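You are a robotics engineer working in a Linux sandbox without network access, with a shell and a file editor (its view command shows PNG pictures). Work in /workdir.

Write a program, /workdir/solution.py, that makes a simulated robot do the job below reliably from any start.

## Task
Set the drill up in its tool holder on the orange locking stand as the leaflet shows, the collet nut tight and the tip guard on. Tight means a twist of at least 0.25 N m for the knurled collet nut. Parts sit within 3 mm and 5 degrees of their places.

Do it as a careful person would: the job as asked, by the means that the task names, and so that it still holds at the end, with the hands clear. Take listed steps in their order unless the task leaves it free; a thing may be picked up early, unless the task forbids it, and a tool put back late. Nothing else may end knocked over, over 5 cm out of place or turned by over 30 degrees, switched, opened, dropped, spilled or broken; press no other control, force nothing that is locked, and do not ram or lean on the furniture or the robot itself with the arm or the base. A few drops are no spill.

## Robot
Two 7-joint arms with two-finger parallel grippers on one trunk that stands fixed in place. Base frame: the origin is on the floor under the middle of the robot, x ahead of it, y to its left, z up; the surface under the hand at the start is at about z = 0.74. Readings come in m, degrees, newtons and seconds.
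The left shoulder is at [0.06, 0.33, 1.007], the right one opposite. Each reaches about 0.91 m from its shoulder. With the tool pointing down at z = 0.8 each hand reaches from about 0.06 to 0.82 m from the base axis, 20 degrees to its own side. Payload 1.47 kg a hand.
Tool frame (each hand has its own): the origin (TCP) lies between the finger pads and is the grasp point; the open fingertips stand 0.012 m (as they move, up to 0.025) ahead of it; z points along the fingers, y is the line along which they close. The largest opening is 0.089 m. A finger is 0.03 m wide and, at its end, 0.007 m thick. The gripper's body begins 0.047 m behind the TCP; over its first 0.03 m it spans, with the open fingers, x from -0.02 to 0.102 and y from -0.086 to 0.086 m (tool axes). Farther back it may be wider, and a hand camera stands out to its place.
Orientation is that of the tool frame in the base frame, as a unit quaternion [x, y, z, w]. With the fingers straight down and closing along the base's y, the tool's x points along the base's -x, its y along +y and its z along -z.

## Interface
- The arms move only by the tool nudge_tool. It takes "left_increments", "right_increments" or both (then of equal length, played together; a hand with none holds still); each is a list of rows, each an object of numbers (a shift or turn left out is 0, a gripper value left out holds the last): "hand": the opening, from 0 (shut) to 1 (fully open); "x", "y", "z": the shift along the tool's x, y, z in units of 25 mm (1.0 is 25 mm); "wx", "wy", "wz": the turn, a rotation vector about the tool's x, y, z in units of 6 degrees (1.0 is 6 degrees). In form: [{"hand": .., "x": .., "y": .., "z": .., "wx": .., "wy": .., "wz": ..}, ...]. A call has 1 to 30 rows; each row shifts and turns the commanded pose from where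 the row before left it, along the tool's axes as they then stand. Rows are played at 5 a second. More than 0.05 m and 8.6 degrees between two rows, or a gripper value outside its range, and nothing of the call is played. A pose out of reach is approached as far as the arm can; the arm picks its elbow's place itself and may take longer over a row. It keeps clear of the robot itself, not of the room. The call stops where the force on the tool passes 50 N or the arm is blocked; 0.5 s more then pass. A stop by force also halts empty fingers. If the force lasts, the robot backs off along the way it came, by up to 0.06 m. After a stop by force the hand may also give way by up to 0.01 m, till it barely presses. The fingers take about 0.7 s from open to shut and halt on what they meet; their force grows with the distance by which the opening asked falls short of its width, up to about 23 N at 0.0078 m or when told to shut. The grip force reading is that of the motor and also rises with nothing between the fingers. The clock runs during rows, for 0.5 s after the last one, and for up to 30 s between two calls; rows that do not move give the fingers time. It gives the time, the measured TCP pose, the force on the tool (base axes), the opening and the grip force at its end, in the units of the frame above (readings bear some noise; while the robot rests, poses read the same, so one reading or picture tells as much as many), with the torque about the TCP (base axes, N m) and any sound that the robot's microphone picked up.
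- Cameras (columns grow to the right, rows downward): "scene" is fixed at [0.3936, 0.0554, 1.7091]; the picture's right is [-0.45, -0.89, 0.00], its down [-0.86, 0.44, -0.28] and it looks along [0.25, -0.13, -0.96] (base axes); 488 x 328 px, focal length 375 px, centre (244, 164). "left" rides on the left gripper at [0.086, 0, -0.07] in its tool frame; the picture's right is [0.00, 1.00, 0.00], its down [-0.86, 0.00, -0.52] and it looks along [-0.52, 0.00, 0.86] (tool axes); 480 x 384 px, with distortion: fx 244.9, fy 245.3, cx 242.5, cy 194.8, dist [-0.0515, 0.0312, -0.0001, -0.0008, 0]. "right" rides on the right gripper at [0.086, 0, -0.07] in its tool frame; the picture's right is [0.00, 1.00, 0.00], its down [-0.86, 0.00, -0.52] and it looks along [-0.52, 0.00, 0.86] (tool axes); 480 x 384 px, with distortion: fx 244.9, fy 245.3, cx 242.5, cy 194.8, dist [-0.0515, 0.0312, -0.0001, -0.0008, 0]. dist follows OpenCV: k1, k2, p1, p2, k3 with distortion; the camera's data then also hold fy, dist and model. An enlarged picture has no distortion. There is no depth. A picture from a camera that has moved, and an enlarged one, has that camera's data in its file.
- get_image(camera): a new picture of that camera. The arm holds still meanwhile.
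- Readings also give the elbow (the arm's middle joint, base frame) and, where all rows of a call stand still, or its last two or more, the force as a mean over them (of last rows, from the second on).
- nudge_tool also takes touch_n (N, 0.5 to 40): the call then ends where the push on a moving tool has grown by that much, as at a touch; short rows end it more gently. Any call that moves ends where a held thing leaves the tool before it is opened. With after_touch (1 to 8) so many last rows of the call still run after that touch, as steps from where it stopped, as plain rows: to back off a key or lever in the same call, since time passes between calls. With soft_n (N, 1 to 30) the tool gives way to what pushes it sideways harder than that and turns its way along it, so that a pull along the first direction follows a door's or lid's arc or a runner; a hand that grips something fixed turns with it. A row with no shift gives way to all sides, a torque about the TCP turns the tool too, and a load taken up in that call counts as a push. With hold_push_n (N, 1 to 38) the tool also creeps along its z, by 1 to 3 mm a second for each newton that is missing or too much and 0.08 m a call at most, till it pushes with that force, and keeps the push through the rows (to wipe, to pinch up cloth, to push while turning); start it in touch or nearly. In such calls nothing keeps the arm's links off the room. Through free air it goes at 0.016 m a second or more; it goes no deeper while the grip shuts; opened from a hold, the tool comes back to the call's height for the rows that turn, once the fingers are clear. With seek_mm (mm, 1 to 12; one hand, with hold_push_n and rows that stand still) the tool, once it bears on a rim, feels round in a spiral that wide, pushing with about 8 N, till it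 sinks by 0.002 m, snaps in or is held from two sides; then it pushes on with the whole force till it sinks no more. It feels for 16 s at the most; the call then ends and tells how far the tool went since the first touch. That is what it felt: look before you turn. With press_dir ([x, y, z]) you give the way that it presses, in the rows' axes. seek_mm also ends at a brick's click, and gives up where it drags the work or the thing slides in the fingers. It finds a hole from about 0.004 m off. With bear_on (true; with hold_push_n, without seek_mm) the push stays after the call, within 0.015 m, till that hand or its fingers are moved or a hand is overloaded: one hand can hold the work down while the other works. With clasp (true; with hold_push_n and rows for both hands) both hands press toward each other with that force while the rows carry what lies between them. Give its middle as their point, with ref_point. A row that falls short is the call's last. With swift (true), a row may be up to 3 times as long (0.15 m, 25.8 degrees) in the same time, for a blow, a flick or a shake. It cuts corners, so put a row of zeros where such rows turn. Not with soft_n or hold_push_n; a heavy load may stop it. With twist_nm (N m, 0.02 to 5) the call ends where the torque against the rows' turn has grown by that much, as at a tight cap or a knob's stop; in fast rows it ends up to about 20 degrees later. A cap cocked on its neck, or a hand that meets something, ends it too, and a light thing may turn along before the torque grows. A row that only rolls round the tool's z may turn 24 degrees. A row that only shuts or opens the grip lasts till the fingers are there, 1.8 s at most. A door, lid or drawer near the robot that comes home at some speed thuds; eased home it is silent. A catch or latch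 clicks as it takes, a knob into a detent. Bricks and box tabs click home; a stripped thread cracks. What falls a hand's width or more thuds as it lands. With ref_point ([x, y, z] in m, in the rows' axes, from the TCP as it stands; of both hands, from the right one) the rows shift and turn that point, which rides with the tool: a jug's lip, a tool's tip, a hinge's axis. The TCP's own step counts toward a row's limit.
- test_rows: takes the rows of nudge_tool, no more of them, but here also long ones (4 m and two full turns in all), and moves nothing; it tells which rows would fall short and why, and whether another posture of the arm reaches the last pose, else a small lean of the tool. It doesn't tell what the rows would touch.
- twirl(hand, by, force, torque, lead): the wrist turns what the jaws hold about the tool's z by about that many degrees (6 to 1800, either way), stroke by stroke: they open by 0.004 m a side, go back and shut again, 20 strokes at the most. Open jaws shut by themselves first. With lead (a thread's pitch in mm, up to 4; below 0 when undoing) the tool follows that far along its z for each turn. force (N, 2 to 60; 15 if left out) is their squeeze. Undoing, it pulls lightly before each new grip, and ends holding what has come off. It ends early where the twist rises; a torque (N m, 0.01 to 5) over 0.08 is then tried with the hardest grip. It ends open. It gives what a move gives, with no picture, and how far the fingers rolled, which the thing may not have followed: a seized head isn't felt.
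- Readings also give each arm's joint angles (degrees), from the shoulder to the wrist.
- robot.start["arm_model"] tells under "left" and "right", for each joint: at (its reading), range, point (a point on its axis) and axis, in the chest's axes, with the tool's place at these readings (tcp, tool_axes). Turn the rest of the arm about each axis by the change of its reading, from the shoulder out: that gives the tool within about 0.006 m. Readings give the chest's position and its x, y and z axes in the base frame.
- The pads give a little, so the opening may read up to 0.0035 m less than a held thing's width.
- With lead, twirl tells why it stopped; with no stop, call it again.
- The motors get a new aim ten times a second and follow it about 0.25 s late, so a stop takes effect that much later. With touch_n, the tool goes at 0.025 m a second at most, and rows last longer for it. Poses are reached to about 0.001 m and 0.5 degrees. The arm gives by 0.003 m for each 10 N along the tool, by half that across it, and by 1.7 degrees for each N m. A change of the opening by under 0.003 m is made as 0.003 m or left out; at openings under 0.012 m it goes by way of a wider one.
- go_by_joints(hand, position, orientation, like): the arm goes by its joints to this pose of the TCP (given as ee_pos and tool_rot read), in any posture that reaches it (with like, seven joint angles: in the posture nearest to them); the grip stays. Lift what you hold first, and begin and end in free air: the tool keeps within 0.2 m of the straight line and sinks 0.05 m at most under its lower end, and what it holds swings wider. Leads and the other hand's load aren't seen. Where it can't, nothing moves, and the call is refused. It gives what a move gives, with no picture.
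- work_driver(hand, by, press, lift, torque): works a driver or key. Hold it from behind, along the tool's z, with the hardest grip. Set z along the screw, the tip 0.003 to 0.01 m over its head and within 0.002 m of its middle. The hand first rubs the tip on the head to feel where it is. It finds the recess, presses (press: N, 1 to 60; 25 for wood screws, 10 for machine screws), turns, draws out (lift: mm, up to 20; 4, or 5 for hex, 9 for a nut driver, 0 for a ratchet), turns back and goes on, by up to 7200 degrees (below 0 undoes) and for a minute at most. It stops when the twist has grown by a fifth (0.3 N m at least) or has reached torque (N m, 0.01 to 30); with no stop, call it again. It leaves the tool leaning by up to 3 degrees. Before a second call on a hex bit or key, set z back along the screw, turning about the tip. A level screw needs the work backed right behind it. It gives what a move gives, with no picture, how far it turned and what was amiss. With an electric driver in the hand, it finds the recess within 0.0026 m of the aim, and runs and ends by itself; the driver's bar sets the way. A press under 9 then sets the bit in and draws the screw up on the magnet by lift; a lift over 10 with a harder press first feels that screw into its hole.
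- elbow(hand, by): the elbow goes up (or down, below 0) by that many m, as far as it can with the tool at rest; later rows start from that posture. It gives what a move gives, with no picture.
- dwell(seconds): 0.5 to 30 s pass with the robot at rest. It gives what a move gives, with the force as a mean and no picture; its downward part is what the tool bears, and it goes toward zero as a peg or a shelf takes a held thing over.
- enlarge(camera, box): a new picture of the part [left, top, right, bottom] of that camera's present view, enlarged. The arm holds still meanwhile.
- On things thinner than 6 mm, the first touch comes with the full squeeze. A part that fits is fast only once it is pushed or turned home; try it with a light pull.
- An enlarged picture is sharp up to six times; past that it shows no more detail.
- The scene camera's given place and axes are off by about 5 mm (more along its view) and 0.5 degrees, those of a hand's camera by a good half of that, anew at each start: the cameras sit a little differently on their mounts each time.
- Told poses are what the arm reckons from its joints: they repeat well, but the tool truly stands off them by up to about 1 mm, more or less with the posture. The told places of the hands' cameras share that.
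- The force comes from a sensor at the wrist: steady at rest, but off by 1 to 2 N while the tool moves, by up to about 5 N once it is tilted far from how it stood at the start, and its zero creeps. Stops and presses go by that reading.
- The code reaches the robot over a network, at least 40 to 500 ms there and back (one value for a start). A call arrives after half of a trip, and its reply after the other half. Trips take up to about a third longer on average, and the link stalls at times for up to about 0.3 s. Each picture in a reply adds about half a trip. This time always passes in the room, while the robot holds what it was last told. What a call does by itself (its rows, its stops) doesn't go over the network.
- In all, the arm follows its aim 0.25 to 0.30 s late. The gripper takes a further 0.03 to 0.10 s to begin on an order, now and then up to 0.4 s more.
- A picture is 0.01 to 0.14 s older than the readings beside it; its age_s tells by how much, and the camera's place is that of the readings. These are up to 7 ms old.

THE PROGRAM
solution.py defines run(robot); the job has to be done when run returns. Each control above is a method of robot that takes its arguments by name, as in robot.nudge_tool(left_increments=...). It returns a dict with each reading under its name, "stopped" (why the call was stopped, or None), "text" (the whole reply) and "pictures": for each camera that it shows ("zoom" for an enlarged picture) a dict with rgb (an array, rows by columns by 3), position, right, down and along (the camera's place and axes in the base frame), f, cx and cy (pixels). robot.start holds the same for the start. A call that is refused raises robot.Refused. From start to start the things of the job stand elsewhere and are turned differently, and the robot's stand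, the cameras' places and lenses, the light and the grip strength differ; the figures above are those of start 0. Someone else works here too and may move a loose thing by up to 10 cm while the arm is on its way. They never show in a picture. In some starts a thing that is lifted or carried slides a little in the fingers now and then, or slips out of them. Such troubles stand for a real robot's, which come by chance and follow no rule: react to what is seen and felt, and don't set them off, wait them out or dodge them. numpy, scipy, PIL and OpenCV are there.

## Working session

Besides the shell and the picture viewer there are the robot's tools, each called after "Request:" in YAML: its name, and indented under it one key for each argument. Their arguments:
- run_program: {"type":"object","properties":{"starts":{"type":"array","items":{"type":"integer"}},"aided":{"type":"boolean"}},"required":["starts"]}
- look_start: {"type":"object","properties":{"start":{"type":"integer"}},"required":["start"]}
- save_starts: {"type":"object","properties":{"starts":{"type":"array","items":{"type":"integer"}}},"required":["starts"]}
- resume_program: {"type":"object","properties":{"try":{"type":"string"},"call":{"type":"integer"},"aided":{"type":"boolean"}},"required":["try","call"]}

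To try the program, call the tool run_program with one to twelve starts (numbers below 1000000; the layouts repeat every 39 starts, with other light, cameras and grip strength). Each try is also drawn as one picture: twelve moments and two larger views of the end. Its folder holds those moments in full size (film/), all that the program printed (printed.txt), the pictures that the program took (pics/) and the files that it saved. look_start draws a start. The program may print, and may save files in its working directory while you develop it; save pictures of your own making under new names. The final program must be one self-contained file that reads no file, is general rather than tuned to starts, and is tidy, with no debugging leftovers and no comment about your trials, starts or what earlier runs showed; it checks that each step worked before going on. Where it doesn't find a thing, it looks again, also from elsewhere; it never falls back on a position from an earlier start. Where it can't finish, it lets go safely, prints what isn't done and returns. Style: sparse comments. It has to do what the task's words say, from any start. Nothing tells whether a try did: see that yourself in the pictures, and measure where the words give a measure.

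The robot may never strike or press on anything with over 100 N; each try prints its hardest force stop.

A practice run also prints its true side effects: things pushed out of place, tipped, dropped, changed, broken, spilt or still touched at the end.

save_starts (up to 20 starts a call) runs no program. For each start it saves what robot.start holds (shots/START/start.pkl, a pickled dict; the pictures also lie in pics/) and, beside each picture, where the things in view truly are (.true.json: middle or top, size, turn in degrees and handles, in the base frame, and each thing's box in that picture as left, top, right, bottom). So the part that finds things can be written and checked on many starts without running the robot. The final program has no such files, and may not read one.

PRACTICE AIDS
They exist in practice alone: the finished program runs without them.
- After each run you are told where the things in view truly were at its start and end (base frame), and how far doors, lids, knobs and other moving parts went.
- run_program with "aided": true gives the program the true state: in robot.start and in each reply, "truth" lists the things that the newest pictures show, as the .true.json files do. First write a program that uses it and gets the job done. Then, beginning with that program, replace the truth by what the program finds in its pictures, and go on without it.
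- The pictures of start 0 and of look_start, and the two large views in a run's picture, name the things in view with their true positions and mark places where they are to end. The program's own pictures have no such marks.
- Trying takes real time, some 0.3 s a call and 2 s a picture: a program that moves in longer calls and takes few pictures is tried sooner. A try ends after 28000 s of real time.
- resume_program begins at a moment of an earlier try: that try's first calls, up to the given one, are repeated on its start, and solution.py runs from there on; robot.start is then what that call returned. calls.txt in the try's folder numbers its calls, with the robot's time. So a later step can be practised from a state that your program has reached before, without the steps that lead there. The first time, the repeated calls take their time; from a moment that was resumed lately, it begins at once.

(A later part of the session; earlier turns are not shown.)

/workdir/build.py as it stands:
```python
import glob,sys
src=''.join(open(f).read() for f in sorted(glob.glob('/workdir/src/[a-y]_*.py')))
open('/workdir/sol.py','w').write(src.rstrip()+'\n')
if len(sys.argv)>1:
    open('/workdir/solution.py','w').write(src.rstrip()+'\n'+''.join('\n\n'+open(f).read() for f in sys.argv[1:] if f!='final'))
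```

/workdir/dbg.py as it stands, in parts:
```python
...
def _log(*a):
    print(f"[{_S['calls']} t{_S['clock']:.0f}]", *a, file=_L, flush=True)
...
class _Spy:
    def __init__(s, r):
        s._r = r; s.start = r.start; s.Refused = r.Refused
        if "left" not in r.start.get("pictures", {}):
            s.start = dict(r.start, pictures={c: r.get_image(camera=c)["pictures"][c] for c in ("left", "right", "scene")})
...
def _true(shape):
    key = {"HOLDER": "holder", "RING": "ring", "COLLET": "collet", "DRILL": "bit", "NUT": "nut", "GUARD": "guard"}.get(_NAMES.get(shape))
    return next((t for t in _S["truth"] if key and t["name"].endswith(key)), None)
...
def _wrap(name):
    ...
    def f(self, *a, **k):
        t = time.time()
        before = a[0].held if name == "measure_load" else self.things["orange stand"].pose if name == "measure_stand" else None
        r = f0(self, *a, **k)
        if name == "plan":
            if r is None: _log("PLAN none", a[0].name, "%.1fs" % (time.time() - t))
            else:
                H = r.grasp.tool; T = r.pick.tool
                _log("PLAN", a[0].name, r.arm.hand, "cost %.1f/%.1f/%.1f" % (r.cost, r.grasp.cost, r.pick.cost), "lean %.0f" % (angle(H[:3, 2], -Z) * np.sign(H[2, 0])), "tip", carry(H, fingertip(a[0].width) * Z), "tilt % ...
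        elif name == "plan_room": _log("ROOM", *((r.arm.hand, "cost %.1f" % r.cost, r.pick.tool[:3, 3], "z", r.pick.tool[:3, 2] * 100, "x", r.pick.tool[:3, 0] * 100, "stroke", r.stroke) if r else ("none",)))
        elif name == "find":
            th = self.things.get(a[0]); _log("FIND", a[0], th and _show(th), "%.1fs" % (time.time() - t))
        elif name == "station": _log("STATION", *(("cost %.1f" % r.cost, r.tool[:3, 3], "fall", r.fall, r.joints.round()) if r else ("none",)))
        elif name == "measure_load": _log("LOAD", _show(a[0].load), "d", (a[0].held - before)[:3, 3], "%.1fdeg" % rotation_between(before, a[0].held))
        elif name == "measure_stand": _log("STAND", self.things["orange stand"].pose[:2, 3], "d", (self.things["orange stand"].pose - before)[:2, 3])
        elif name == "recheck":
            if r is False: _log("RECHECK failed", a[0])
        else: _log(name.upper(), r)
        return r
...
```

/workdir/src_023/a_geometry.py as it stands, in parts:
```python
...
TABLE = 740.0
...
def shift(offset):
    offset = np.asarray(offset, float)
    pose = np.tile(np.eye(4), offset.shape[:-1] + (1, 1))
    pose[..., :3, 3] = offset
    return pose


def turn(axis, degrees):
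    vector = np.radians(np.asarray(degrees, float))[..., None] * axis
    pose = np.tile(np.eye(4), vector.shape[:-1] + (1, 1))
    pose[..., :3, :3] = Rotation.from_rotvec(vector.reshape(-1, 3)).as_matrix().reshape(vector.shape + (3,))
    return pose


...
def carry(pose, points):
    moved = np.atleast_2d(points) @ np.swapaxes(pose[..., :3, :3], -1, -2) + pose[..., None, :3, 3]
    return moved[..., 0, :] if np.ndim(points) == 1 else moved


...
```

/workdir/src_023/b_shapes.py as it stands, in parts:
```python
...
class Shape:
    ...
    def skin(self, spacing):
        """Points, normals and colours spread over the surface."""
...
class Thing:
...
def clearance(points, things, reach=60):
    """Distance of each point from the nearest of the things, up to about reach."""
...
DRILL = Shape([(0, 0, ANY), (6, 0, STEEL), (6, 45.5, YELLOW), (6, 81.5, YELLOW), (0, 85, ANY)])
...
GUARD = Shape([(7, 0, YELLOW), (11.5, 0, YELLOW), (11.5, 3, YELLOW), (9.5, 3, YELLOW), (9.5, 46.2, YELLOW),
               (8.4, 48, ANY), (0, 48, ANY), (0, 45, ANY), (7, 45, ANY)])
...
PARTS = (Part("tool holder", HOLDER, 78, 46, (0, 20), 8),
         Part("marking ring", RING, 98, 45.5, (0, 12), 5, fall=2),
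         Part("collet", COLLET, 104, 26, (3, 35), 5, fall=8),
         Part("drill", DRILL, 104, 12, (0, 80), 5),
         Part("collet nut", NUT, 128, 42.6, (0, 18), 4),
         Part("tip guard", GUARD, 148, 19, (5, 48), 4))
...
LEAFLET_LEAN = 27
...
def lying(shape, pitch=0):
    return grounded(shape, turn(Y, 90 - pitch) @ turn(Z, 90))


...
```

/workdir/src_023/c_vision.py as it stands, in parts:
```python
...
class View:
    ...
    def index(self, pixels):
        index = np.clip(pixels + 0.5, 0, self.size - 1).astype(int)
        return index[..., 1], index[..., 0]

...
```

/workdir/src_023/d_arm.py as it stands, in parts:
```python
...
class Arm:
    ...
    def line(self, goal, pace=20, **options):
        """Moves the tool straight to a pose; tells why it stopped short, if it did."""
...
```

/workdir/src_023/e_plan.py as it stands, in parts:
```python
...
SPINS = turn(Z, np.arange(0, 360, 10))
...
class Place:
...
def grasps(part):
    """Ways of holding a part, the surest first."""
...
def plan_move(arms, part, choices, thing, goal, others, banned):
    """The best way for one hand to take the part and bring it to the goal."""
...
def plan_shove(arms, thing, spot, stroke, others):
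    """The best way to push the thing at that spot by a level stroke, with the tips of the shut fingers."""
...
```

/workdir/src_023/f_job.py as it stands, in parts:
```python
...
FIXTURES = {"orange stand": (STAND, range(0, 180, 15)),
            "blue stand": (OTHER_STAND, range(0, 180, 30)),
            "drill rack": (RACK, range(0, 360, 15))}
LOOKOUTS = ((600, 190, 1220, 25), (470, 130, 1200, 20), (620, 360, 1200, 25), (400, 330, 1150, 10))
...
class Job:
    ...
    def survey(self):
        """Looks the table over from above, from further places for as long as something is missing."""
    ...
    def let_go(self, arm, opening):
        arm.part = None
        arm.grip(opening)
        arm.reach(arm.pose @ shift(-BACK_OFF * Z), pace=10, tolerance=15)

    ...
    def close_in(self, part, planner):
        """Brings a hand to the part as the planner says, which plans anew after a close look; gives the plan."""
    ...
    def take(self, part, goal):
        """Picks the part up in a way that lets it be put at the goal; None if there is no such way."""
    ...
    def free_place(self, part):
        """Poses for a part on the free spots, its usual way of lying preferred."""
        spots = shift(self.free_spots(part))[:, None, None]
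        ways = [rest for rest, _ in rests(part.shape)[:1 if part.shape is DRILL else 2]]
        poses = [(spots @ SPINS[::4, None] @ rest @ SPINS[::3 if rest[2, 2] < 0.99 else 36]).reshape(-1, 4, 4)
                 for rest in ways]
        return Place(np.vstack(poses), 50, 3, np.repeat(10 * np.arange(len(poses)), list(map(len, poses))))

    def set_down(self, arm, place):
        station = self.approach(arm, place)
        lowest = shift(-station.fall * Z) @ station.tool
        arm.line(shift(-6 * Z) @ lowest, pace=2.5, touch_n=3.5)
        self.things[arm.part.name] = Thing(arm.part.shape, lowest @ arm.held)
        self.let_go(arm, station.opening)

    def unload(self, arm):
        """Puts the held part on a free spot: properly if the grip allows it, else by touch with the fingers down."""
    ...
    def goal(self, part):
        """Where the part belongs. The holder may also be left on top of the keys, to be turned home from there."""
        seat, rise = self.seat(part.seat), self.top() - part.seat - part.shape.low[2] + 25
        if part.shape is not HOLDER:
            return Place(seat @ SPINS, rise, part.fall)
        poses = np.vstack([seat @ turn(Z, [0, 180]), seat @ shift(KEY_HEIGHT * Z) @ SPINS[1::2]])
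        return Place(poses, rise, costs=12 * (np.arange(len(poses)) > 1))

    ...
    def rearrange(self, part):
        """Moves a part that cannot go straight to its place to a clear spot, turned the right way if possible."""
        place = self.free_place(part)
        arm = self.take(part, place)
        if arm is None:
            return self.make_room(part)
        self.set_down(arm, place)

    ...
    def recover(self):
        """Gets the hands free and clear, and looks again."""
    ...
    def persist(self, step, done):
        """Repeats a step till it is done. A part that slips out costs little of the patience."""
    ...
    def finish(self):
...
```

```bash
cd /workdir && cat > wall.py <<'E'
# ---- development: practise fetching parts that lie against something
def _target(job, part, rng):
    others = job.others(part.name); skin = part.shape.skin(3)[0]; rest = lying(part.shape, -2.6 * (part.shape is GUARD))
    name = rng.choice(["orange stand"] * 5 + ["blue stand", "drill rack", "leaflet", "leaflet"])
    if name == "leaflet":
        base, side, off = job.leaflet.pose @ turn(Y, -LEAFLET_LEAN) @ shift(-TABLE * Z), 180, rng.uniform(-170, 170)
    else:
        base, side, off = job.things[name].pose @ shift(-TABLE * Z), rng.choice([0, 180, 0, 180, 90, 270]), rng.uniform(-30, 30)
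    flip = rng.choice([-90, 90]); normal = (base @ turn(Z, side))[:3, 0]
    for r in np.arange(2, 95, 1.):
        p = base @ turn(Z, side) @ shift([r, off, 0]) @ turn(Z, flip) @ rest
        if clearance(carry(p, skin), others).min() > 0.3 and p[2, 3] < TABLE + 30: return name, side, p, normal
def _scatter(job, part, rng):
    for _ in range(14):
        t = _target(job, part, rng)
        if not t: continue
        name, side, pose, normal = t; others = job.others(part.name)
        job.things["_"], job.things[part.name] = job.things[part.name], Thing(part.shape, pose)
        old = job.things.pop("_"); easy = plan_move(job.arms, part, grasps(part), job.things[part.name], job.free_place(part), others, [])
        job.things[part.name] = old
        if easy: continue
        for back in (30, 55):
            there = Thing(part.shape, shift(back * normal) @ pose)
            if clearance(carry(there.pose, part.shape.skin(5)[0]) - np.linspace(0, back - 6, 5)[:, None, None] * normal, others).min() < 1: continue
            push = plan_shove(job.arms, there, there.middle + normal * part.shape.high[0], -normal * back, others)
            place = Place(there.pose @ SPINS, 50, 3)
            if not push or not plan_move(job.arms, part, grasps(part), old, place, others, []): continue
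            _log("WALL", part.name, name, side, "target", Thing(part.shape, pose).middle)
            arm = job.take(part, place)
            if not arm: break
            job.set_down(arm, place)
            def planner(old):
                th = job.things[part.name]
                return plan_shove([old.arm] if old else job.arms, th, th.middle + normal * part.shape.high[0], -normal * (normal @ (th.middle - Thing(part.shape, pose).middle) - 1), job.others(part.name))
            plan = job.close_in(part, planner)
            if not plan: break
            job.things.pop(part.name); job.banned.clear()
            plan.arm.line(shift(plan.stroke) @ plan.pick.tool, pace=4, touch_n=4); plan.arm.line(plan.pick.tool, pace=5); job.let_go(plan.arm, 0)
            job.survey(); _log("WALL placed", _true(part.shape)); return True
def run(robot):
    job = _S["job"] = Job(_Spy(robot)); rng = np.random.default_rng(int(robot.start["pictures"]["scene"]["rgb"].sum()) + 1)
    job.survey(); results = []
    for part in [PARTS[3], PARTS[3], PARTS[5]]:
        job.seated = {p: p.seat for p in PARTS[:PARTS.index(part)] if p.shape is not DRILL}; job.banned, job.doubts = [], []
        job.check = lambda *a: None
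        job.loose = lambda part=part: [part] * all(a.part is not part for a in job.arms)
        try:
            if not _scatter(job, part, rng): results.append("no placing"); continue
        except Trouble as e:
            results.append("placing failed"); job.recover(); continue
        def step():
            if job.take(part, job.goal(part)) is None: job.rearrange(part)
        ok = job.persist(step, lambda: any(a.part is part for a in job.arms)); _log("WALL result", ok); results.append(ok)
        if not ok: break
        try: job.unload(next(a for a in job.arms if a.part))
        except Trouble: job.recover()
    job.finish(); print(results)
E
python3 build.py dbg.py wall.py
```

```text
(no output)
```

Request:
run_program:
  starts: [234,235,236,237,239,241,243,245,247,249,251,253]
  aided: true

```text
start 234: the program ran to its end; ended at 2952 s after 2147 calls; force stops 0; side effects: none; picture: runs/024_start234/film.png
truly, at the start (base frame, m): tool holder middle [0.694, -0.041, 0.762], turned 179.0 degrees; marking ring middle [0.788, 0.125, 0.746], turned -124.0 degrees; collet middle [0.566, -0.145, 0.76], turned 95.0 degrees; drill bit middle [0.74, -0.125, 0.786], turned 180.0 degrees; tip guard middle [0.559, -0.002, 0.764], turned -60.0 degrees; knurled collet nut middle [0.56, -0.081, 0.753], turned -148.0 degrees
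truly, at the end (base frame, m): tool holder middle [0.765, -0.048, 0.762], turned -172.0 degrees; marking ring middle [0.788, 0.125, 0.746], turned -124.0 degrees; collet middle [0.566, -0.145, 0.76], turned 95.0 degrees; drill bit middle [0.628, 0.075, 0.746], turned -180.0 degrees; tip guard middle [0.559, -0.002, 0.764], turned -60.0 degrees; knurled collet nut middle [0.56, -0.081, 0.753], turned -148.0 degrees
the drill could not be made out; trying again
the drill could not be made out; trying again
the drill could not be made out; trying again
the drill cannot be grasped where it is; trying again
the drill cannot be grasped where it is; trying again
the drill cannot be grasped where it is; trying again
the drill cannot be grasped where it is; trying again
the drill cannot be grasped where it is; trying again
[True, False]

start 235: the program ran to its end; ended at 929 s after 433 calls; force stops 0; side effects: none; picture: runs/024_start235/film.png
truly, at the start (base frame, m): tool holder middle [0.63, 0.193, 0.762], turned -175.0 degrees; marking ring middle [0.641, 0.365, 0.746], turned -32.0 degrees; collet middle [0.694, 0.171, 0.76], turned 124.0 degrees; drill bit middle [0.69, -0.075, 0.786], turned -180.0 degrees; tip guard middle [0.528, 0.119, 0.764], turned -86.0 degrees; knurled collet nut middle [0.446, 0.122, 0.753], turned -29.0 degrees
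truly, at the end (base frame, m): tool holder middle [0.63, 0.193, 0.762], turned -175.0 degrees; marking ring middle [0.641, 0.365, 0.746], turned -32.0 degrees; collet middle [0.689, 0.171, 0.76], turned 124.0 degrees; drill bit middle [0.814, 0.09, 0.746], turned 163.0 degrees; tip guard middle [0.528, 0.119, 0.764], turned -86.0 degrees; knurled collet nut middle [0.446, 0.122, 0.753], turned -29.0 degrees
the drill could not be made out; trying again
the drill could not be made out; trying again
the drill could not be made out; trying again
the drill could not be made out; trying again
[True, False]

start 236: the program ran to its end; ended at 1440 s after 983 calls; force stops 0; side effects: none; picture: runs/024_start236/film.png
truly, at the start (base frame, m): tool holder middle [0.653, 0.005, 0.762], turned -60.0 degrees; marking ring middle [0.361, 0.174, 0.746], turned -27.0 degrees; collet middle [0.666, 0.179, 0.76], turned -37.0 degrees; drill bit middle [0.64, -0.225, 0.786], turned 180.0 degrees; tip guard middle [0.549, -0.19, 0.764], turned 27.0 degrees; knurled collet nut middle [0.417, -0.157, 0.753], turned -16.0 degrees
truly, at the end (base frame, m): tool holder middle [0.653, 0.005, 0.762], turned -60.0 degrees; marking ring middle [0.361, 0.174, 0.746], turned -27.0 degrees; collet middle [0.666, 0.179, 0.76], turned -37.0 degrees; drill bit middle [0.4, 0.02, 0.746], turned 170.0 degrees; tip guard middle [0.282, 0.194, 0.751], turned 99.0 degrees; knurled collet nut middle [0.417, -0.157, 0.753], turned -16.0 degrees
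the drill cannot be grasped where it is; trying again
[True, True, True]

start 237: the program ran to its end; ended at 709 s after 454 calls; force stops 0; side effects: none; picture: runs/024_start237/film.png
truly, at the start (base frame, m): tool holder middle [0.538, 0.06, 0.762], turned -91.0 degrees; marking ring middle [0.62, 0.337, 0.746], turned -20.0 degrees; collet middle [0.418, 0.163, 0.76], turned -72.0 degrees; drill bit middle [0.69, -0.125, 0.786], turned 180.0 degrees; tip guard middle [0.634, -0.11, 0.764], turned 172.0 degrees; knurled collet nut middle [0.836, -0.215, 0.753], turned 150.0 degrees
truly, at the end (base frame, m): tool holder middle [0.538, 0.06, 0.762], turned -91.0 degrees; marking ring middle [0.62, 0.337, 0.746], turned -20.0 degrees; collet middle [0.418, 0.163, 0.76], turned -72.0 degrees; drill bit middle [0.398, -0.179, 0.746], turned -50.0 degrees; tip guard middle [0.429, -0.06, 0.75], turned 41.0 degrees; knurled collet nut middle [0.836, -0.215, 0.753], turned 150.0 degrees
[True, True, True]

start 239: the program did not end by itself; ended at 193 s after 104 calls; force stops 0; side effects: none; picture: runs/024_start239/film.png
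truly, at the start (base frame, m): tool holder middle [0.729, -0.09, 0.762], turned 89.0 degrees; marking ring middle [0.697, 0.229, 0.746], turned 17.0 degrees; collet middle [0.516, 0.282, 0.76], turned 123.0 degrees; drill bit middle [0.69, -0.175, 0.786], turned 180.0 degrees; tip guard middle [0.589, -0.096, 0.764], turned 138.0 degrees; knurled collet nut middle [0.516, -0.158, 0.753], turned 4.0 degrees
truly, at the end (base frame, m): tool holder middle [0.729, -0.09, 0.762], turned 89.0 degrees; marking ring middle [0.697, 0.229, 0.746], turned 17.0 degrees; collet middle [0.516, 0.282, 0.76], turned 123.0 degrees; drill bit middle [0.844, 0.126, 0.746], turned 171.0 degrees; tip guard middle [0.589, -0.096, 0.764], turned 138.0 degrees; knurled collet nut middle [0.516, -0.158, 0.753], turned 4.0 degrees; leaflet middle [0.957, 0.055, 0.873], turned -101.0 degrees; clipboard middle [0.9, 0.46, 0.749], turned -84.0 degrees

start 241: the program did not end by itself; ended at 514 s after 285 calls; force stops 0; side effects: none; picture: runs/024_start241/film.png
truly, at the start (base frame, m): tool holder middle [0.507, -0.004, 0.762], turned -129.0 degrees; marking ring middle [0.437, 0.32, 0.746], turned 132.0 degrees; collet middle [0.442, -0.008, 0.76], turned 107.0 degrees; drill bit middle [0.64, -0.075, 0.786], turned 180.0 degrees; tip guard middle [0.821, -0.083, 0.764], turned 72.0 degrees; knurled collet nut middle [0.511, 0.137, 0.753], turned -34.0 degrees; leaflet middle [0.808, 0.182, 0.873], turned -70.0 degrees
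truly, at the end (base frame, m): tool holder middle [0.507, -0.004, 0.762], turned -129.0 degrees; marking ring middle [0.437, 0.32, 0.746], turned 132.0 degrees; collet middle [0.442, -0.008, 0.76], turned 107.0 degrees; drill bit middle [0.4, -0.22, 0.746], turned -90.0 degrees; tip guard middle [0.593, -0.008, 0.751], turned 98.0 degrees; knurled collet nut middle [0.511, 0.137, 0.753], turned -34.0 degrees; leaflet middle [0.808, 0.182, 0.873], turned -70.0 degrees

start 243: the program ran to its end; ended at 726 s after 401 calls; force stops 0; side effects: none; picture: runs/024_start243/film.png
truly, at the start (base frame, m): tool holder middle [0.658, 0.132, 0.762], turned 14.0 degrees; marking ring middle [0.42, -0.038, 0.746], turned 115.0 degrees; collet middle [0.583, -0.262, 0.76], turned 88.0 degrees; drill bit middle [0.69, -0.275, 0.786], turned 180.0 degrees; tip guard middle [0.545, -0.017, 0.764], turned 1.0 degrees; knurled collet nut middle [0.828, -0.394, 0.753], turned 89.0 degrees
truly, at the end (base frame, m): tool holder middle [0.658, 0.132, 0.762], turned 14.0 degrees; marking ring middle [0.42, -0.038, 0.746], turned 115.0 degrees; collet middle [0.583, -0.262, 0.76], turned 88.0 degrees; drill bit middle [0.4, 0.139, 0.746], turned 90.0 degrees; tip guard middle [0.401, -0.221, 0.764], turned 75.0 degrees; knurled collet nut middle [0.828, -0.394, 0.753], turned 89.0 degrees
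[True, True, True]

start 245: the program ran to its end; ended at 578 s after 347 calls; force stops 0; side effects: none; picture: runs/024_start245/film.png
truly, at the start (base frame, m): tool holder middle [0.532, 0.216, 0.762], turned -117.0 degrees; marking ring middle [0.446, -0.002, 0.746], turned 102.0 degrees; collet middle [0.585, -0.152, 0.76], turned -46.0 degrees; drill bit middle [0.64, -0.225, 0.786], turned 180.0 degrees; tip guard middle [0.427, -0.121, 0.764], turned -58.0 degrees; knurled collet nut middle [0.481, -0.21, 0.753], turned 53.0 degrees; leaflet middle [0.787, 0.025, 0.873], turned -74.0 degrees
truly, at the end (base frame, m): tool holder middle [0.532, 0.216, 0.762], turned -117.0 degrees; marking ring middle [0.446, -0.002, 0.746], turned 102.0 degrees; collet middle [0.585, -0.152, 0.76], turned -46.0 degrees; drill bit middle [0.399, 0.18, 0.746], turned -110.0 degrees; tip guard middle [0.56, 0.297, 0.751], turned -172.0 degrees; knurled collet nut middle [0.481, -0.21, 0.753], turned 53.0 degrees
the drill left the fingers; trying again
[True, True, True]

start 247: the program ran to its end; ended at 748 s after 492 calls; force stops 0; side effects: none; picture: runs/024_start247/film.png
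truly, at the start (base frame, m): tool holder middle [0.583, 0.208, 0.762], turned 145.0 degrees; marking ring middle [0.707, 0.044, 0.746], turned -29.0 degrees; collet middle [0.522, 0.254, 0.76], turned 13.0 degrees; drill bit middle [0.64, -0.225, 0.786], turned 180.0 degrees; tip guard middle [0.669, -0.04, 0.764], turned 151.0 degrees; knurled collet nut middle [0.727, -0.162, 0.753], turned 151.0 degrees
truly, at the end (base frame, m): tool holder middle [0.583, 0.208, 0.762], turned 145.0 degrees; marking ring middle [0.707, 0.044, 0.746], turned -29.0 degrees; collet middle [0.522, 0.254, 0.76], turned 13.0 degrees; drill bit middle [0.4, -0.261, 0.746], turned 130.0 degrees; tip guard middle [0.521, -0.257, 0.751], turned 52.0 degrees; knurled collet nut middle [0.727, -0.162, 0.753], turned 151.0 degrees
[True, True, True]

start 249: the program ran to its end; ended at 625 s after 376 calls; force stops 0; side effects: none; picture: runs/024_start249/film.png
truly, at the start (base frame, m): tool holder middle [0.651, -0.031, 0.762], turned -82.0 degrees; marking ring middle [0.471, 0.199, 0.746], turned -157.0 degrees; collet middle [0.384, 0.133, 0.76], turned -10.0 degrees; drill bit middle [0.64, -0.225, 0.786], turned 180.0 degrees; tip guard middle [0.549, -0.227, 0.764], turned 155.0 degrees; knurled collet nut middle [0.405, 0.001, 0.753], turned 114.0 degrees
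truly, at the end (base frame, m): tool holder middle [0.651, -0.031, 0.762], turned -82.0 degrees; marking ring middle [0.471, 0.199, 0.746], turned -157.0 degrees; collet middle [0.384, 0.133, 0.76], turned -10.0 degrees; drill bit middle [0.688, -0.254, 0.746], turned -2.0 degrees; tip guard middle [0.4, -0.26, 0.75], turned 148.0 degrees; knurled collet nut middle [0.405, 0.001, 0.753], turned 114.0 degrees
['placing failed', 'placing failed', True]

start 251: the program ran to its end; ended at 557 s after 313 calls; force stops 0; side effects: none; picture: runs/024_start251/film.png
truly, at the start (base frame, m): tool holder middle [0.434, 0.326, 0.762], turned 16.0 degrees; marking ring middle [0.714, 0.312, 0.746], turned -121.0 degrees; collet middle [0.486, -0.012, 0.76], turned 131.0 degrees; drill bit middle [0.64, -0.025, 0.786], turned -180.0 degrees; tip guard middle [0.68, 0.105, 0.764], turned 122.0 degrees; knurled collet nut middle [0.717, 0.018, 0.753], turned -11.0 degrees
truly, at the end (base frame, m): tool holder middle [0.434, 0.326, 0.762], turned 16.0 degrees; marking ring middle [0.714, 0.312, 0.746], turned -121.0 degrees; collet middle [0.486, -0.012, 0.76], turned 131.0 degrees; drill bit middle [0.405, -0.176, 0.746], turned -169.0 degrees; tip guard middle [0.641, 0.167, 0.75], turned 169.0 degrees; knurled collet nut middle [0.717, 0.018, 0.753], turned -11.0 degrees
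the fingers shut to 23 mm on the tip guard; trying again
the fingers shut to 22 mm on the tip guard; trying again
the fingers shut to 23 mm on the tip guard; trying again
the fingers shut to 23 mm on the tip guard; trying again
the fingers shut to 22 mm on the tip guard; trying again
[True, 'placing failed', False]

start 253: the program ran to its end; ended at 1027 s after 687 calls; force stops 0; side effects: none; picture: runs/024_start253/film.png
truly, at the start (base frame, m): tool holder middle [0.668, -0.049, 0.762], turned -116.0 degrees; marking ring middle [0.393, 0.058, 0.746], turned -66.0 degrees; collet middle [0.654, 0.126, 0.76], turned 157.0 degrees; drill bit middle [0.64, -0.225, 0.786], turned 180.0 degrees; tip guard middle [0.566, -0.249, 0.764], turned -148.0 degrees; knurled collet nut middle [0.661, 0.06, 0.753], turned -172.0 degrees
truly, at the end (base frame, m): tool holder middle [0.668, -0.049, 0.762], turned -116.0 degrees; marking ring middle [0.393, 0.058, 0.746], turned -66.0 degrees; collet middle [0.654, 0.126, 0.76], turned 157.0 degrees; drill bit middle [0.4, -0.261, 0.746], turned -50.0 degrees; tip guard middle [0.399, 0.26, 0.75], turned -60.0 degrees; knurled collet nut middle [0.661, 0.06, 0.753], turned -172.0 degrees
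the drill could not be made out; trying again
the drill could not be made out; trying again
the drill could not be made out; trying again
[True, True, True]
```

```bash
cd /workdir; for s in 239 241; do echo == $s; tail -12 runs/024_start$s/printed.txt; tail -12 runs/024_start$s/log.txt | cut -c1-200; done
```

```text
== 239
[98 t173] LEAFLET [863.3  71.5] -10.7
[98 t173] RECHECK failed drill
[98 t173] FIND drill DRILL [841.8 124.7 745.9] ax [16 99  0] TRUTH err [-2.2 -1.3 -0.1] tilt 90 est 90.0 5.3s
[98 t173] PLAN none drill 1.9s
[98 t173] PLAN none drill 1.0s
[98 t173] ROOM left cost 3.2 [854.8 135.3 780.5] z [ 63.2 -11.9 -76.6] x [ 55.9 -61.4  55.7] stroke [26.  -4.9 -0. ]
[99 t186]   go_by r [ 349.9 -429.4 1069.7] F [0.0, 0.0, 0.2] w88.9   
[100 t188]   go_by l [ 723.   159.1 1008.5] F [0.6, -0.9, 0.4] w88.9   
[101 t190]   go_by l [817.2 142.5 827.5] F [0.4, -1.3, 0.7] w88.9   
[102 t191]   nudge l [816.9 142.5 826.3] F [0.2, -1.3, 1.2] w0.0   
[104 t192] VIEW 12 rearrange>make_room>close_in>look_closely left lens [ 84.3   0.7 -68.6] rss 960 cpu 112
[104 t192] EXAMINE 12 DRILL [843.5 124.5 745.9] ax [16 99  0] TRUTH err [-0.5 -1.5 -0.1] tilt 90 est 90.0 d [ 1.7 -0.2  0. ] 0deg q0.56 2s
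== 241
[275 t489]   nudge r [813.6 -96.9 791.9] F [0.0, 0.0, 0.0] w18.5   
[276 t492]   nudge r [813.8 -96.5 901.2] F [0.0, 0.0, -0.3] w18.5   
[276 t492] STATION cost 2.8 [622.1  -7.6 769.1] fall 3.0 [28. 60. -0. 57.  7. 75. 26.]
[277 t494]   go_by r [696.9  23.9 839.7] F [-0.2, -0.1, -0.4] w18.5   
[278 t497]   go_by r [622.1  -8.2 816.3] F [0.2, 0.2, -0.4] w18.5   
[279 t502]   nudge r [621.7  -7.4 768.3] F [-0.3, 0.1, 0.3] w18.5 {'touch_n': 3.5} stopped in row 22 (right hand): the force on the tool changed by as much as was asked; the commanded pose now lies on
[280 t503]   nudge r [621.7  -7.4 768.3] F [-0.2, -0.1, 0.0] w30.4   
[281 t504]   nudge r [634.5  -8.5 825.6] F [0.0, 0.0, -0.2] w30.4   
[282 t511]   go_by r [585.1 -42.  831.3] F [-0.2, 0.0, -0.2] w30.4   
[283 t512]   nudge r [585.3 -41.8 831.5] F [-0.2, 0.1, -0.1] w0.0   
[285 t514] VIEW 28 close_in>look_closely right lens [ 87.1  -1.6 -70.6] rss 918 cpu 181
[285 t514] EXAMINE 28 GUARD [593.   -7.6 750.5] ax [100  -2  -5] TRUTH err [-0.   0.4 -0.5] tilt 93 est 92.6 d [-0.5 -0.1  0. ] 1deg q0.67 3s
```

```bash
cd /workdir && for s in 235 253; do echo == $s; grep -E "TROUBLE|WALL|ROOM|FIND (drill D|tip)|EXAMINE|PLAN" runs/024_start$s/log.txt | cut -c1-190 | sed -n 1,75p; done
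```

```text
== 235
[18 t20] FIND tip guard GUARD [528.2 119.1 764. ] ax [  0   0 100] TRUTH err [0.2 0.1 0. ] tilt 0 est 0.0 2.1s
[18 t20] WALL drill leaflet 180 target [800.1 178.8 745.9]
[18 t20] PLAN drill left cost 15.6/8.1/4.5 lean 90 tip [ 4. -0. 66.] tilt 90 open 24.0 124.7s
[24 t65] EXAMINE 5 DRILL [689.4 -75.1 786.5] ax [  0   0 100] TRUTH err [-0.6 -0.1  0.5] tilt 0 est 0.0 d [-2.4  2.7  0. ] 0deg q0.55 0s
[24 t65] PLAN drill left cost 14.3/8.1/3.2 lean 90 tip [ 4. -0. 66.] tilt 90 open 24.0 0.2s
[40 t99] EXAMINE 6 DRILL [771.9 186.2 745.9] ax [21 98  0] TRUTH err [-0.1  1.2 -0.1] tilt 90 est 90.0 d [1.  0.8 0. ] 1deg q0.51 2s
[65 t132] FIND drill DRILL [800.4 175.6 745.9] ax [25 97  0] TRUTH err [ 2.4 -3.4 -0.1] tilt 90 est 90.0 3.8s
[65 t132] WALL placed {'name': 'drill bit', 'centre': [0.798, 0.179, 0.746], 'size': [0.012, 0.012, 0.085], 'yaw': -13.0, 'tilt': 90, 'foot_top_z': [0.738, 0.754]}
[65 t132] PLAN none drill 1.7s
[65 t132] PLAN none drill 0.9s
[65 t132] ROOM left cost 2.3 [791.4 172.2 787.7] z [ 29.6 -23.7 -92.5] x [65.9 75.1  1.8] stroke [40.9 -9.6 -0. ]
[71 t155] EXAMINE 9 DRILL [801.4 178.9 745.9] ax [22 98  0] TRUTH err [ 3.4 -0.1 -0.1] tilt 90 est 90.0 d [1.  3.3 0. ] 2deg q0.50 2s
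[71 t155] ROOM left cost 1.6 [792.2 175.6 787.7] z [ 29.6 -23.7 -92.5] x [65.9 75.1  1.8] stroke [40.9 -9.6 -0. ]
[97 t192] FIND drill DRILL [800.2 175.7 745.9] ax [23 97  0] TRUTH err [ 1.2 -3.3 -0.1] tilt 90 est 90.0 11.3s
[97 t192] PLAN none drill 4.2s
[97 t192] PLAN none drill 3.0s
[97 t192] ROOM left cost 4.8 [815.5 159.9 769.9] z [ 37.8  -1.9 -92.5] x [  0.6 100.   -1.8] stroke [-96.8  52.2   0. ]
[103 t215] EXAMINE 12 DRILL [798.3 179.2 745.9] ax [23 97  0] TRUTH err [-0.7  0.2 -0.1] tilt 90 est 90.0 d [-1.9  3.5  0. ] 0deg q0.47 3s
[103 t215] ROOM left cost 4.7 [817.4 164.5 772.8] z [ 37.8  -1.9 -92.5] x [-92.6  -0.1 -37.9] stroke [-96.8  52.3   0. ]
[110 t231] EXAMINE 13 DRILL [796.7 177.5 745.9] ax [23 97  0] TRUTH err [-2.3 -1.5 -0.1] tilt 90 est 90.0 d [-1.6 -1.7  0. ] 0deg q0.60 4s
[110 t231] ROOM left cost 3.6 [815.8 162.8 772.8] z [ 37.8  -1.9 -92.5] x [-92.6  -0.1 -37.9] stroke [-96.8  52.3   0. ]
[137 t275] FIND drill DRILL [710.  194.9 745.9] ax [-14  99   0] TRUTH err [ 1.  -3.1 -0.1] tilt 90 est 90.0 9.0s
[137 t275] PLAN drill left cost 15.0/8.2/3.7 lean 90 tip [ 4. -0. 70.] tilt 0 open 24.0 2.8s
[143 t295] EXAMINE 16 DRILL [708.2 198.2 745.9] ax [-12  99   0] TRUTH err [-0.8  0.2 -0.1] tilt 90 est 90.0 d [-1.8  3.3  0. ] 1deg q0.45 3s
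[143 t295] PLAN drill left cost 15.3/8.2/4.1 lean 90 tip [ 4. -0. 70.] tilt 0 open 24.0 0.1s
[148 t308] WALL result True
[154 t323] WALL drill leaflet 180 target [847.1 195.7 745.9]
[154 t323] PLAN drill left cost 10.4/6.5/0.9 lean 90 tip [ 4. -0. 42.] tilt 0 open 24.0 0.7s
[157 t333] EXAMINE 17 DRILL [400.  -60.9 745.9] ax [ 78 -63   0] TRUTH err [ 0.  -1.9 -0.1] tilt 90 est 90.0 d [ 0.  -0.9  0. ] 1deg q0.38 5s
[157 t333] PLAN drill left cost 10.4/6.5/0.9 lean 90 tip [ 4. -0. 42.] tilt 0 open 24.0 0.1s
[172 t367] EXAMINE 18 DRILL [793.5 212.  745.9] ax [-27 -96   0] TRUTH err [-0.5 -2.  -0.1] tilt 90 est 90.0 d [-0.8  0.8  0. ] 0deg q0.53 4s
[198 t405] FIND drill DRILL [847.9 197.8 745.9] ax [-29 -96   0] TRUTH err [ 1.9 -3.2 -0.1] tilt 90 est 90.0 11.1s
[198 t405] WALL placed {'name': 'drill bit', 'centre': [0.846, 0.201, 0.746], 'size': [0.012, 0.012, 0.085], 'yaw': 163.0, 'tilt': 90, 'foot_top_z': [0.739, 0.753]}
[198 t405] PLAN none drill 4.2s
[198 t405] PLAN none drill 4.8s
[198 t405] ROOM left cost 3.1 [850.8 261.6 767.1] z [ 45.3  12.2 -88.3] x [  5.8 -99.3 -10.7] stroke [-57.9 -93.5   0. ]
[204 t428] EXAMINE 21 DRILL [847.1 199.6 745.9] ax [-32 -95   0] TRUTH err [ 1.1 -1.4 -0.1] tilt 90 est 90.0 d [-0.8  1.8  0. ] 2deg q0.51 2s
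[204 t428] ROOM left cost 2.3 [851.9 263.3 767.1] z [ 45.7  10.8 -88.3] x [  2.8 -99.4 -10.7] stroke [-60.6 -91.8   0. ]
[230 t472] FIND drill DRILL [840.8 172.2 745.9] ax [-29 -96   0] TRUTH err [ 0.8 -3.8 -0.1] tilt 90 est 90.0 11.5s
[230 t472] PLAN none drill 3.4s
[230 t472] PLAN none drill 5.9s
[230 t472] ROOM left cost 3.0 [843.6 236.  767.1] z [ 45.3  12.2 -88.3] x [  5.9 -99.2 -10.7] stroke [-57.7 -93.6   0. ]
[236 t495] EXAMINE 24 DRILL [840.5 173.7 745.9] ax [-30 -95   0] TRUTH err [ 0.5 -2.3 -0.1] tilt 90 est 90.0 d [-0.3  1.5  0. ] 1deg q0.53 3s
[236 t495] ROOM left cost 2.2 [844.  237.4 767.1] z [ 45.4  11.7 -88.3] x [  4.8 -99.3 -10.7] stroke [-58.8 -93.    0. ]
[262 t538] FIND drill DRILL [832.6 143.1 745.9] ax [-27 -96   0] TRUTH err [ 1.6 -3.9 -0.1] tilt 90 est 90.0 6.8s
[262 t538] PLAN none drill 2.8s
[262 t538] PLAN none drill 2.6s
[262 t538] ROOM left cost 3.0 [834.3 206.9 767.1] z [ 45.1  13.1 -88.3] x [  7.7 -99.1 -10.7] stroke [-56.  -94.7   0. ]
[268 t560] EXAMINE 27 DRILL [831.5 145.  745.9] ax [-31 -95   0] TRUTH err [ 0.5 -2.  -0.1] tilt 90 est 90.0 d [-1.2  1.9  0. ] 2deg q0.51 4s
[268 t560] ROOM left cost 2.2 [835.9 208.7 767.1] z [ 45.6  11.1 -88.3] x [  3.5 -99.4 -10.7] stroke [-60.  -92.2   0. ]
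[294 t601] FIND drill DRILL [824.8 117.4 745.9] ax [-28 -96   0] TRUTH err [ 1.8 -3.6 -0.1] tilt 90 est 90.0 8.0s
[294 t601] PLAN none drill 3.8s
[294 t601] PLAN none drill 4.3s
[294 t601] ROOM left cost 3.0 [827.6 181.2 767.1] z [ 45.3  12.3 -88.3] x [  6.1 -99.2 -10.7] stroke [-57.6 -93.7   0. ]
[300 t624] EXAMINE 30 DRILL [823.9 118.2 745.9] ax [-30 -95   0] TRUTH err [ 0.9 -2.8 -0.1] tilt 90 est 90.0 d [-1.   0.8  0. ] 1deg q0.50 2s
[300 t624] ROOM left cost 2.1 [827.4 181.9 767.1] z [ 45.4  11.7 -88.3] x [  4.8 -99.3 -10.7] stroke [-58.8 -93.    0. ]
[326 t666] FIND drill DRILL [815.1  87.  745.9] ax [-30 -95   0] TRUTH err [ 1.1 -3.  -0.1] tilt 90 est 90.0 6.0s
[326 t666] PLAN none drill 2.7s
[326 t666] PLAN none drill 1.5s
[326 t666] ROOM left cost 3.0 [818.7 150.8 767.1] z [ 45.5  11.7 -88.3] x [  4.6 -99.3 -10.7] stroke [-58.9 -92.9   0. ]
[332 t688] EXAMINE 33 DRILL [813.3  88.7 745.9] ax [-29 -96   0] TRUTH err [-0.7 -1.3 -0.1] tilt 90 est 90.0 d [-1.8  1.7  0. ] 1deg q0.54 2s
[332 t688] ROOM left cost 3.7 [782.9  41.  767.6] z [ 33.3 -71.7 -61.2] x [ 75.7  59.  -28. ] stroke [  3.2 110.    0. ]
[337 t699] EXAMINE 34 DRILL [828.1 119.3 745.9] ax [21 98  0] TRUTH err [14.1 29.3 -0.1] tilt 90 est 90.0 d [14.8 30.6  0. ] 176deg q0.34 1s
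[337 t699] ROOM left cost 7.0 [799.7  66.1 766.9] z [ 32.  -48.5 -81.4] x [ 58.2  77.9 -23.6] stroke [ -5.2 109.9   0. ]
[341 t707] EXAMINE 35 DRILL [817.   97.3 752.9] ax [-30 -95   0] TRUTH err [3.  7.3 6.9] tilt 90 est 90.0 d [-11.1 -22.1   7. ] 175deg q0.39 2s
[341 t707] ROOM left cost 2.2 [820.6 164.5 771.6] z [ 28.8 -18.4 -94. ] x [ 79.2 -50.6  34.2] stroke [-59.2 -92.7   0. ]
[345 t718] EXAMINE 36 DRILL [820.5  92.8 754.4] ax [-28 -93 -24] TRUTH err [6.5 2.8 8.4] tilt 90 est 103.9 d [ 3.5 -4.5  1.4] 14deg q0.51 1s
[345 t718] ROOM left cost 4.2 [788.9  42.5 765.5] z [ 28.3 -50.8 -81.4] x [91.1 40.8  6.1] stroke [  3. 110.   0.]
[349 t727] EXAMINE 37 DRILL [817.8  92.9 754.4] ax [-29 -93 -24] TRUTH err [3.8 2.9 8.4] tilt 90 est 103.9 d [-2.8  0.2  0. ] 1deg q0.48 3s
[349 t727] TROUBLE rearrange>make_room>close_in the drill could not be made out
[349 t727] PLAN none drill 9.2s
[349 t727] PLAN drill left cost 12.8/8.4/2.9 lean 90 tip [ 4. -0. 14.] tilt 43 open 24.0 2.7s
[353 t739] EXAMINE 38 DRILL [812.2  89.1 745.9] ax [-29 -96   0] TRUTH err [-1.8 -0.9 -0.1] tilt 90 est 90.0 d [-5.6 -3.8 -8.4] 14deg q0.53 1s
[353 t739] PLAN none drill 1.1s
[353 t739] ROOM left cost 2.3 [816.1 153.  767.4] z [ 45.4  11.9 -88.3] x [ 48.9 -86.1  13.6] stroke [-58.4 -93.2   0. ]
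== 253
[18 t15] FIND tip guard GUARD [ 567.1 -248.2  764. ] ax [  0   0 100] TRUTH err [1.1 0.8 0. ] tilt 0 est 0.0 0.5s
[18 t15] WALL drill leaflet 180 target [797.  -20.1 745.9]
[18 t15] PLAN drill right cost 16.2/8.1/3.8 lean 90 tip [ 4. -0. 66.] tilt 90 open 24.0 99.8s
[24 t55] EXAMINE 5 DRILL [ 640.4 -223.   786.5] ax [  0   0 100] TRUTH err [0.4 2.  0.5] tilt 0 est 0.0 d [-0.5  0.3  0. ] 0deg q0.53 0s
[24 t55] PLAN drill right cost 15.0/8.1/2.6 lean 90 tip [ 4. -0. 66.] tilt 90 open 24.0 0.0s
[40 t82] EXAMINE 6 DRILL [741.6 -41.4 745.9] ax [ -5 100   0] TRUTH err [-0.4  1.6 -0.1] tilt 90 est 90.0 d [ -0.5 -18.5   0. ] 170deg q0.44 3s
[67 t111] FIND drill DRILL [796.3 -42.7 745.9] ax [ -3 100   0] TRUTH err [ 0.3  1.3 -0.1] tilt 90 est 90.0 4.8s
[67 t111] WALL placed {'name': 'drill bit', 'centre': [0.796, -0.044, 0.746], 'size': [0.012, 0.012, 0.085], 'yaw': 2.0, 'tilt': 90, 'foot_top_z': [0.737, 0.754]}
[67 t111] PLAN none drill 2.1s
[67 t111] PLAN none drill 2.7s
[67 t111] ROOM right cost 3.1 [787.4 -33.9 785.5] z [ 63.6  16.2 -75.4] x [-4.4 98.4 17.4] stroke [42.   1.9 -0. ]
[73 t129] EXAMINE 9 DRILL [800.3   2.1 745.9] ax [   4 -100    0] TRUTH err [ 4.3 46.1 -0.1] tilt 90 est 90.0 d [ 4.  44.8  0. ] 179deg q0.33 1s
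[73 t129] ROOM right cost 3.3 [790.4   7.  791.3] z [ 62.5  41.1 -66.3] x [35.6 60.6 71.1] stroke [42.   1.9 -0. ]
[77 t136] EXAMINE 10 DRILL [801.  -42.8 745.9] ax [ -4 100   0] TRUTH err [ 5.   1.2 -0.1] tilt 90 est 90.0 d [  0.7 -45.    0. ] 180deg q0.51 4s
[77 t136] ROOM right cost 2.5 [787.4 -34.3 785.5] z [ 63.6  16.2 -75.4] x [-4.4 98.4 17.4] stroke [42.   1.9 -0. ]
[81 t144] EXAMINE 11 DRILL [795.5 -48.8 745.9] ax [ -5 100   0] TRUTH err [-0.5 -4.8 -0.1] tilt 90 est 90.0 d [-5.5 -6.   0. ] 0deg q0.44 2s
[81 t144] ROOM right cost 2.4 [787.6 -40.  785.5] z [ 63.6  16.2 -75.4] x [-4.4 98.4 17.4] stroke [42.   1.9 -0. ]
[107 t172] FIND drill DRILL [796.5 -42.4 745.9] ax [ -4 100   0] TRUTH err [ 0.5  1.6 -0.1] tilt 90 est 90.0 7.0s
[107 t172] PLAN none drill 3.6s
[107 t172] PLAN none drill 3.2s
[107 t172] ROOM right cost 3.7 [814.5 -43.1 772.6] z [ 52.2   0.3 -85.3] x [-65.2  64.6 -39.7] stroke [-76.5 -23.5   0. ]
[113 t188] EXAMINE 14 DRILL [794.6 -43.3 745.9] ax [ -4 100   0] TRUTH err [-1.4  0.7 -0.1] tilt 90 est 90.0 d [-1.8 -0.9  0. ] 0deg q0.59 1s
[113 t188] ROOM right cost 2.9 [811.4 -40.  772.6] z [ 52.2   0.5 -85.3] x [-65.4  64.4 -39.7] stroke [-76.4 -23.8   0. ]
[140 t220] FIND drill DRILL [733.  -66.1 745.9] ax [-67  74   0] TRUTH err [-0.   2.9 -0.1] tilt 90 est 90.0 4.4s
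[140 t220] PLAN drill right cost 15.7/8.2/4.4 lean 90 tip [ 4. -0. 70.] tilt 0 open 24.0 1.9s
[146 t233] EXAMINE 17 DRILL [731.9 -67.6 745.9] ax [-67  74   0] TRUTH err [-1.1  1.4 -0.1] tilt 90 est 90.0 d [-1.  -1.5  0. ] 0deg q0.52 2s
[146 t233] PLAN drill right cost 14.3/8.2/3.0 lean 90 tip [ 4. -0. 70.] tilt 0 open 24.0 0.1s
[152 t243] WALL result True
[158 t256] WALL drill drill rack 0 target [ 665.8 -247.6  745.9]
[158 t256] PLAN drill right cost 9.4/6.5/0.7 lean 90 tip [ 4. -0. 42.] tilt 0 open 24.0 0.9s
[161 t267] EXAMINE 18 DRILL [ 400.7 -261.3  745.9] ax [74 68  0] TRUTH err [ 1.7 -0.3 -0.1] tilt 90 est 90.0 d [ 0.7 -1.3  0. ] 3deg q0.42 2s
[161 t267] PLAN drill right cost 9.4/6.5/0.8 lean 90 tip [ 4. -0. 42.] tilt 0 open 24.0 0.0s
[176 t295] EXAMINE 19 DRILL [ 699.4 -248.   745.9] ax [ -4 100   0] TRUTH err [ 4.4  2.  -0.1] tilt 90 est 90.0 d [ 3.7 -0.2  0. ] 3deg q0.26 7s
[242 t346] FIND drill DRILL [ 695.4 -247.6  745.9] ax [  0 100   0] TRUTH err [ 0.4  2.4 -0.1] tilt 90 est 90.0 46.1s
[248 t378] EXAMINE 28 DRILL [ 697.8 -248.   745.9] ax [ -1 100   0] TRUTH err [ 2.8  2.  -0.1] tilt 90 est 90.0 d [ 2.4 -0.4  0. ] 0deg q0.42 3s
[274 t405] FIND drill DRILL [ 672.1 -248.2  745.9] ax [ -1 100   0] TRUTH err [ 4.1  1.8 -0.1] tilt 90 est 90.0 6.3s
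[274 t405] WALL placed {'name': 'drill bit', 'centre': [0.668, -0.25, 0.746], 'size': [0.012, 0.012, 0.085], 'yaw': -179.0, 'tilt': 90, 'foot_top_z': [0.739, 0.753]}
[274 t405] PLAN none drill 2.9s
[274 t405] PLAN none drill 3.0s
[274 t405] ROOM right cost 13.8 [ 640.5 -256.5  769.8] z [ -0.4  34.2 -94. ] x [100.    1.2   0. ] stroke [55.   0.7  0. ]
[279 t418] EXAMINE 31 DRILL [ 669.2 -249.6  745.9] ax [ -1 100   0] TRUTH err [ 1.2  0.4 -0.1] tilt 90 est 90.0 d [-2.9 -1.4  0. ] 0deg q0.53 4s
[279 t418] ROOM right cost 10.5 [ 642.1 -258.2  770.9] z [ 71.7  21.4 -66.3] x [68.1 -1.3 73.2] stroke [ 53.3 -13.5   0. ]
[285 t426] EXAMINE 32 DRILL [ 668.5 -249.7  745.9] ax [  1 100   0] TRUTH err [ 0.5  0.3 -0.1] tilt 90 est 90.0 d [-0.7 -0.1  0. ] 2deg q0.43 2s
[285 t426] ROOM right cost 1.9 [ 680.  -186.3  769.9] z [  -0.   -0. -100.] x [96.9 24.7 -0. ] stroke [  27.1 -106.6    0. ]
[291 t435] EXAMINE 33 DRILL [ 669.7 -248.5  745.9] ax [ -4 100   0] TRUTH err [ 1.7  1.5 -0.1] tilt 90 est 90.0 d [1.2 1.2 0. ] 3deg q0.43 3s
[291 t435] ROOM right cost 13.8 [ 642.9 -254.6  771.6] z [ 64.7 -10.8 -75.4] x [ 67.8 -37.   63.5] stroke [55.   2.1  0. ]
[297 t444] EXAMINE 34 DRILL [ 667.8 -250.4  745.9] ax [  0 100   0] TRUTH err [-0.2 -0.4 -0.1] tilt 90 est 90.0 d [-1.9 -1.9  0. ] 2deg q0.52 3s
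[297 t444] ROOM right cost 10.8 [ 640.6 -258.7  770.9] z [ 71.9  20.6 -66.3] x [68.1 -2.  73.2] stroke [ 53.2 -14.1   0. ]
[301 t449] EXAMINE 35 DRILL [ 668.4 -249.9  745.9] ax [  0 100   0] TRUTH err [ 0.4  0.1 -0.1] tilt 90 est 90.0 d [0.6 0.5 0. ] 0deg q0.42 2s
[301 t449] TROUBLE rearrange>make_room>close_in the drill could not be made out
[301 t449] PLAN none drill 3.0s
[301 t449] PLAN none drill 4.1s
[301 t449] ROOM right cost 14.9 [ 641.2 -258.   770.9] z [ 72.1  20.1 -66.3] x [68.1 -2.5 73.2] stroke [ 53.1 -14.5   0. ]
[304 t455] EXAMINE 36 DRILL [ 668.2 -250.   745.9] ax [  0 100   0] TRUTH err [ 0.2  0.  -0.1] tilt 90 est 90.0 d [-0.2 -0.1  0. ] 0deg q0.43 5s
[304 t455] ROOM right cost 12.8 [ 641.  -258.1  770.9] z [ 72.   20.2 -66.3] x [68.1 -2.3 73.2] stroke [ 53.1 -14.3   0. ]
[332 t479] FIND drill DRILL [ 672.4 -247.7  745.9] ax [ -1 100   0] TRUTH err [ 4.4  2.3 -0.1] tilt 90 est 90.0 3.0s
[332 t479] PLAN none drill 2.0s
[332 t479] PLAN none drill 3.1s
[332 t479] ROOM right cost 10.9 [ 645.5 -257.1  771.6] z [ 64.5 -12.4 -75.4] x [ 66.9 -38.7  63.5] stroke [55.   0.8  0. ]
[338 t493] EXAMINE 39 DRILL [ 667.8 -250.4  745.9] ax [ -1 100   0] TRUTH err [-0.2 -0.4 -0.1] tilt 90 est 90.0 d [-4.6 -2.7  0. ] 0deg q0.53 2s
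[338 t493] ROOM right cost 11.1 [ 640.7 -258.8  770.9] z [ 71.9  20.9 -66.3] x [68.1 -1.8 73.2] stroke [ 53.2 -13.9   0. ]
[342 t498] EXAMINE 40 DRILL [ 668.1 -249.7  745.9] ax [ -2 100   0] TRUTH err [ 0.1  0.3 -0.1] tilt 90 est 90.0 d [0.3 0.8 0. ] 1deg q0.41 3s
[342 t498] ROOM right cost 9.6 [ 641.1 -258.4  770.9] z [ 71.6  21.7 -66.3] x [68.1 -1.  73.2] stroke [ 53.4 -13.3   0. ]
[369 t521] FIND drill DRILL [ 672.2 -247.9  745.9] ax [ -1 100   0] TRUTH err [ 4.2  2.1 -0.1] tilt 90 est 90.0 2.0s
[369 t521] PLAN none drill 1.4s
[369 t521] PLAN none drill 1.7s
[369 t521] ROOM right cost 13.5 [ 645.2 -257.2  771.6] z [ 64.4 -12.6 -75.4] x [ 66.8 -38.8  63.5] stroke [55.   0.6  0. ]
[375 t535] EXAMINE 43 DRILL [ 667.7 -250.4  745.9] ax [ -1 100   0] TRUTH err [-0.3 -0.4 -0.1] tilt 90 est 90.0 d [-4.4 -2.5  0. ] 0deg q0.52 1s
[375 t535] ROOM right cost 11.5 [ 640.6 -258.8  770.9] z [ 71.9  20.9 -66.3] x [68.1 -1.8 73.2] stroke [ 53.2 -13.9   0. ]
[379 t541] EXAMINE 44 DRILL [ 668.3 -249.6  745.9] ax [  1 100   0] TRUTH err [ 0.3  0.4 -0.1] tilt 90 est 90.0 d [0.6 0.8 0. ] 1deg q0.41 3s
[379 t541] ROOM right cost 14.8 [ 641.1 -257.7  770.9] z [ 72.1  20.  -66.3] x [68.1 -2.6 73.2] stroke [ 53.  -14.5   0. ]
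[405 t564] FIND drill DRILL [ 672.2 -248.2  745.9] ax [ -1 100   0] TRUTH err [ 4.2  1.8 -0.1] tilt 90 est 90.0 6.6s
[405 t564] PLAN none drill 3.2s
[405 t564] PLAN none drill 3.1s
[405 t564] ROOM right cost 14.2 [ 640.6 -256.1  769.9] z [   0.   -0. -100.] x [100.    1.3   0. ] stroke [55.   0.7  0. ]
```

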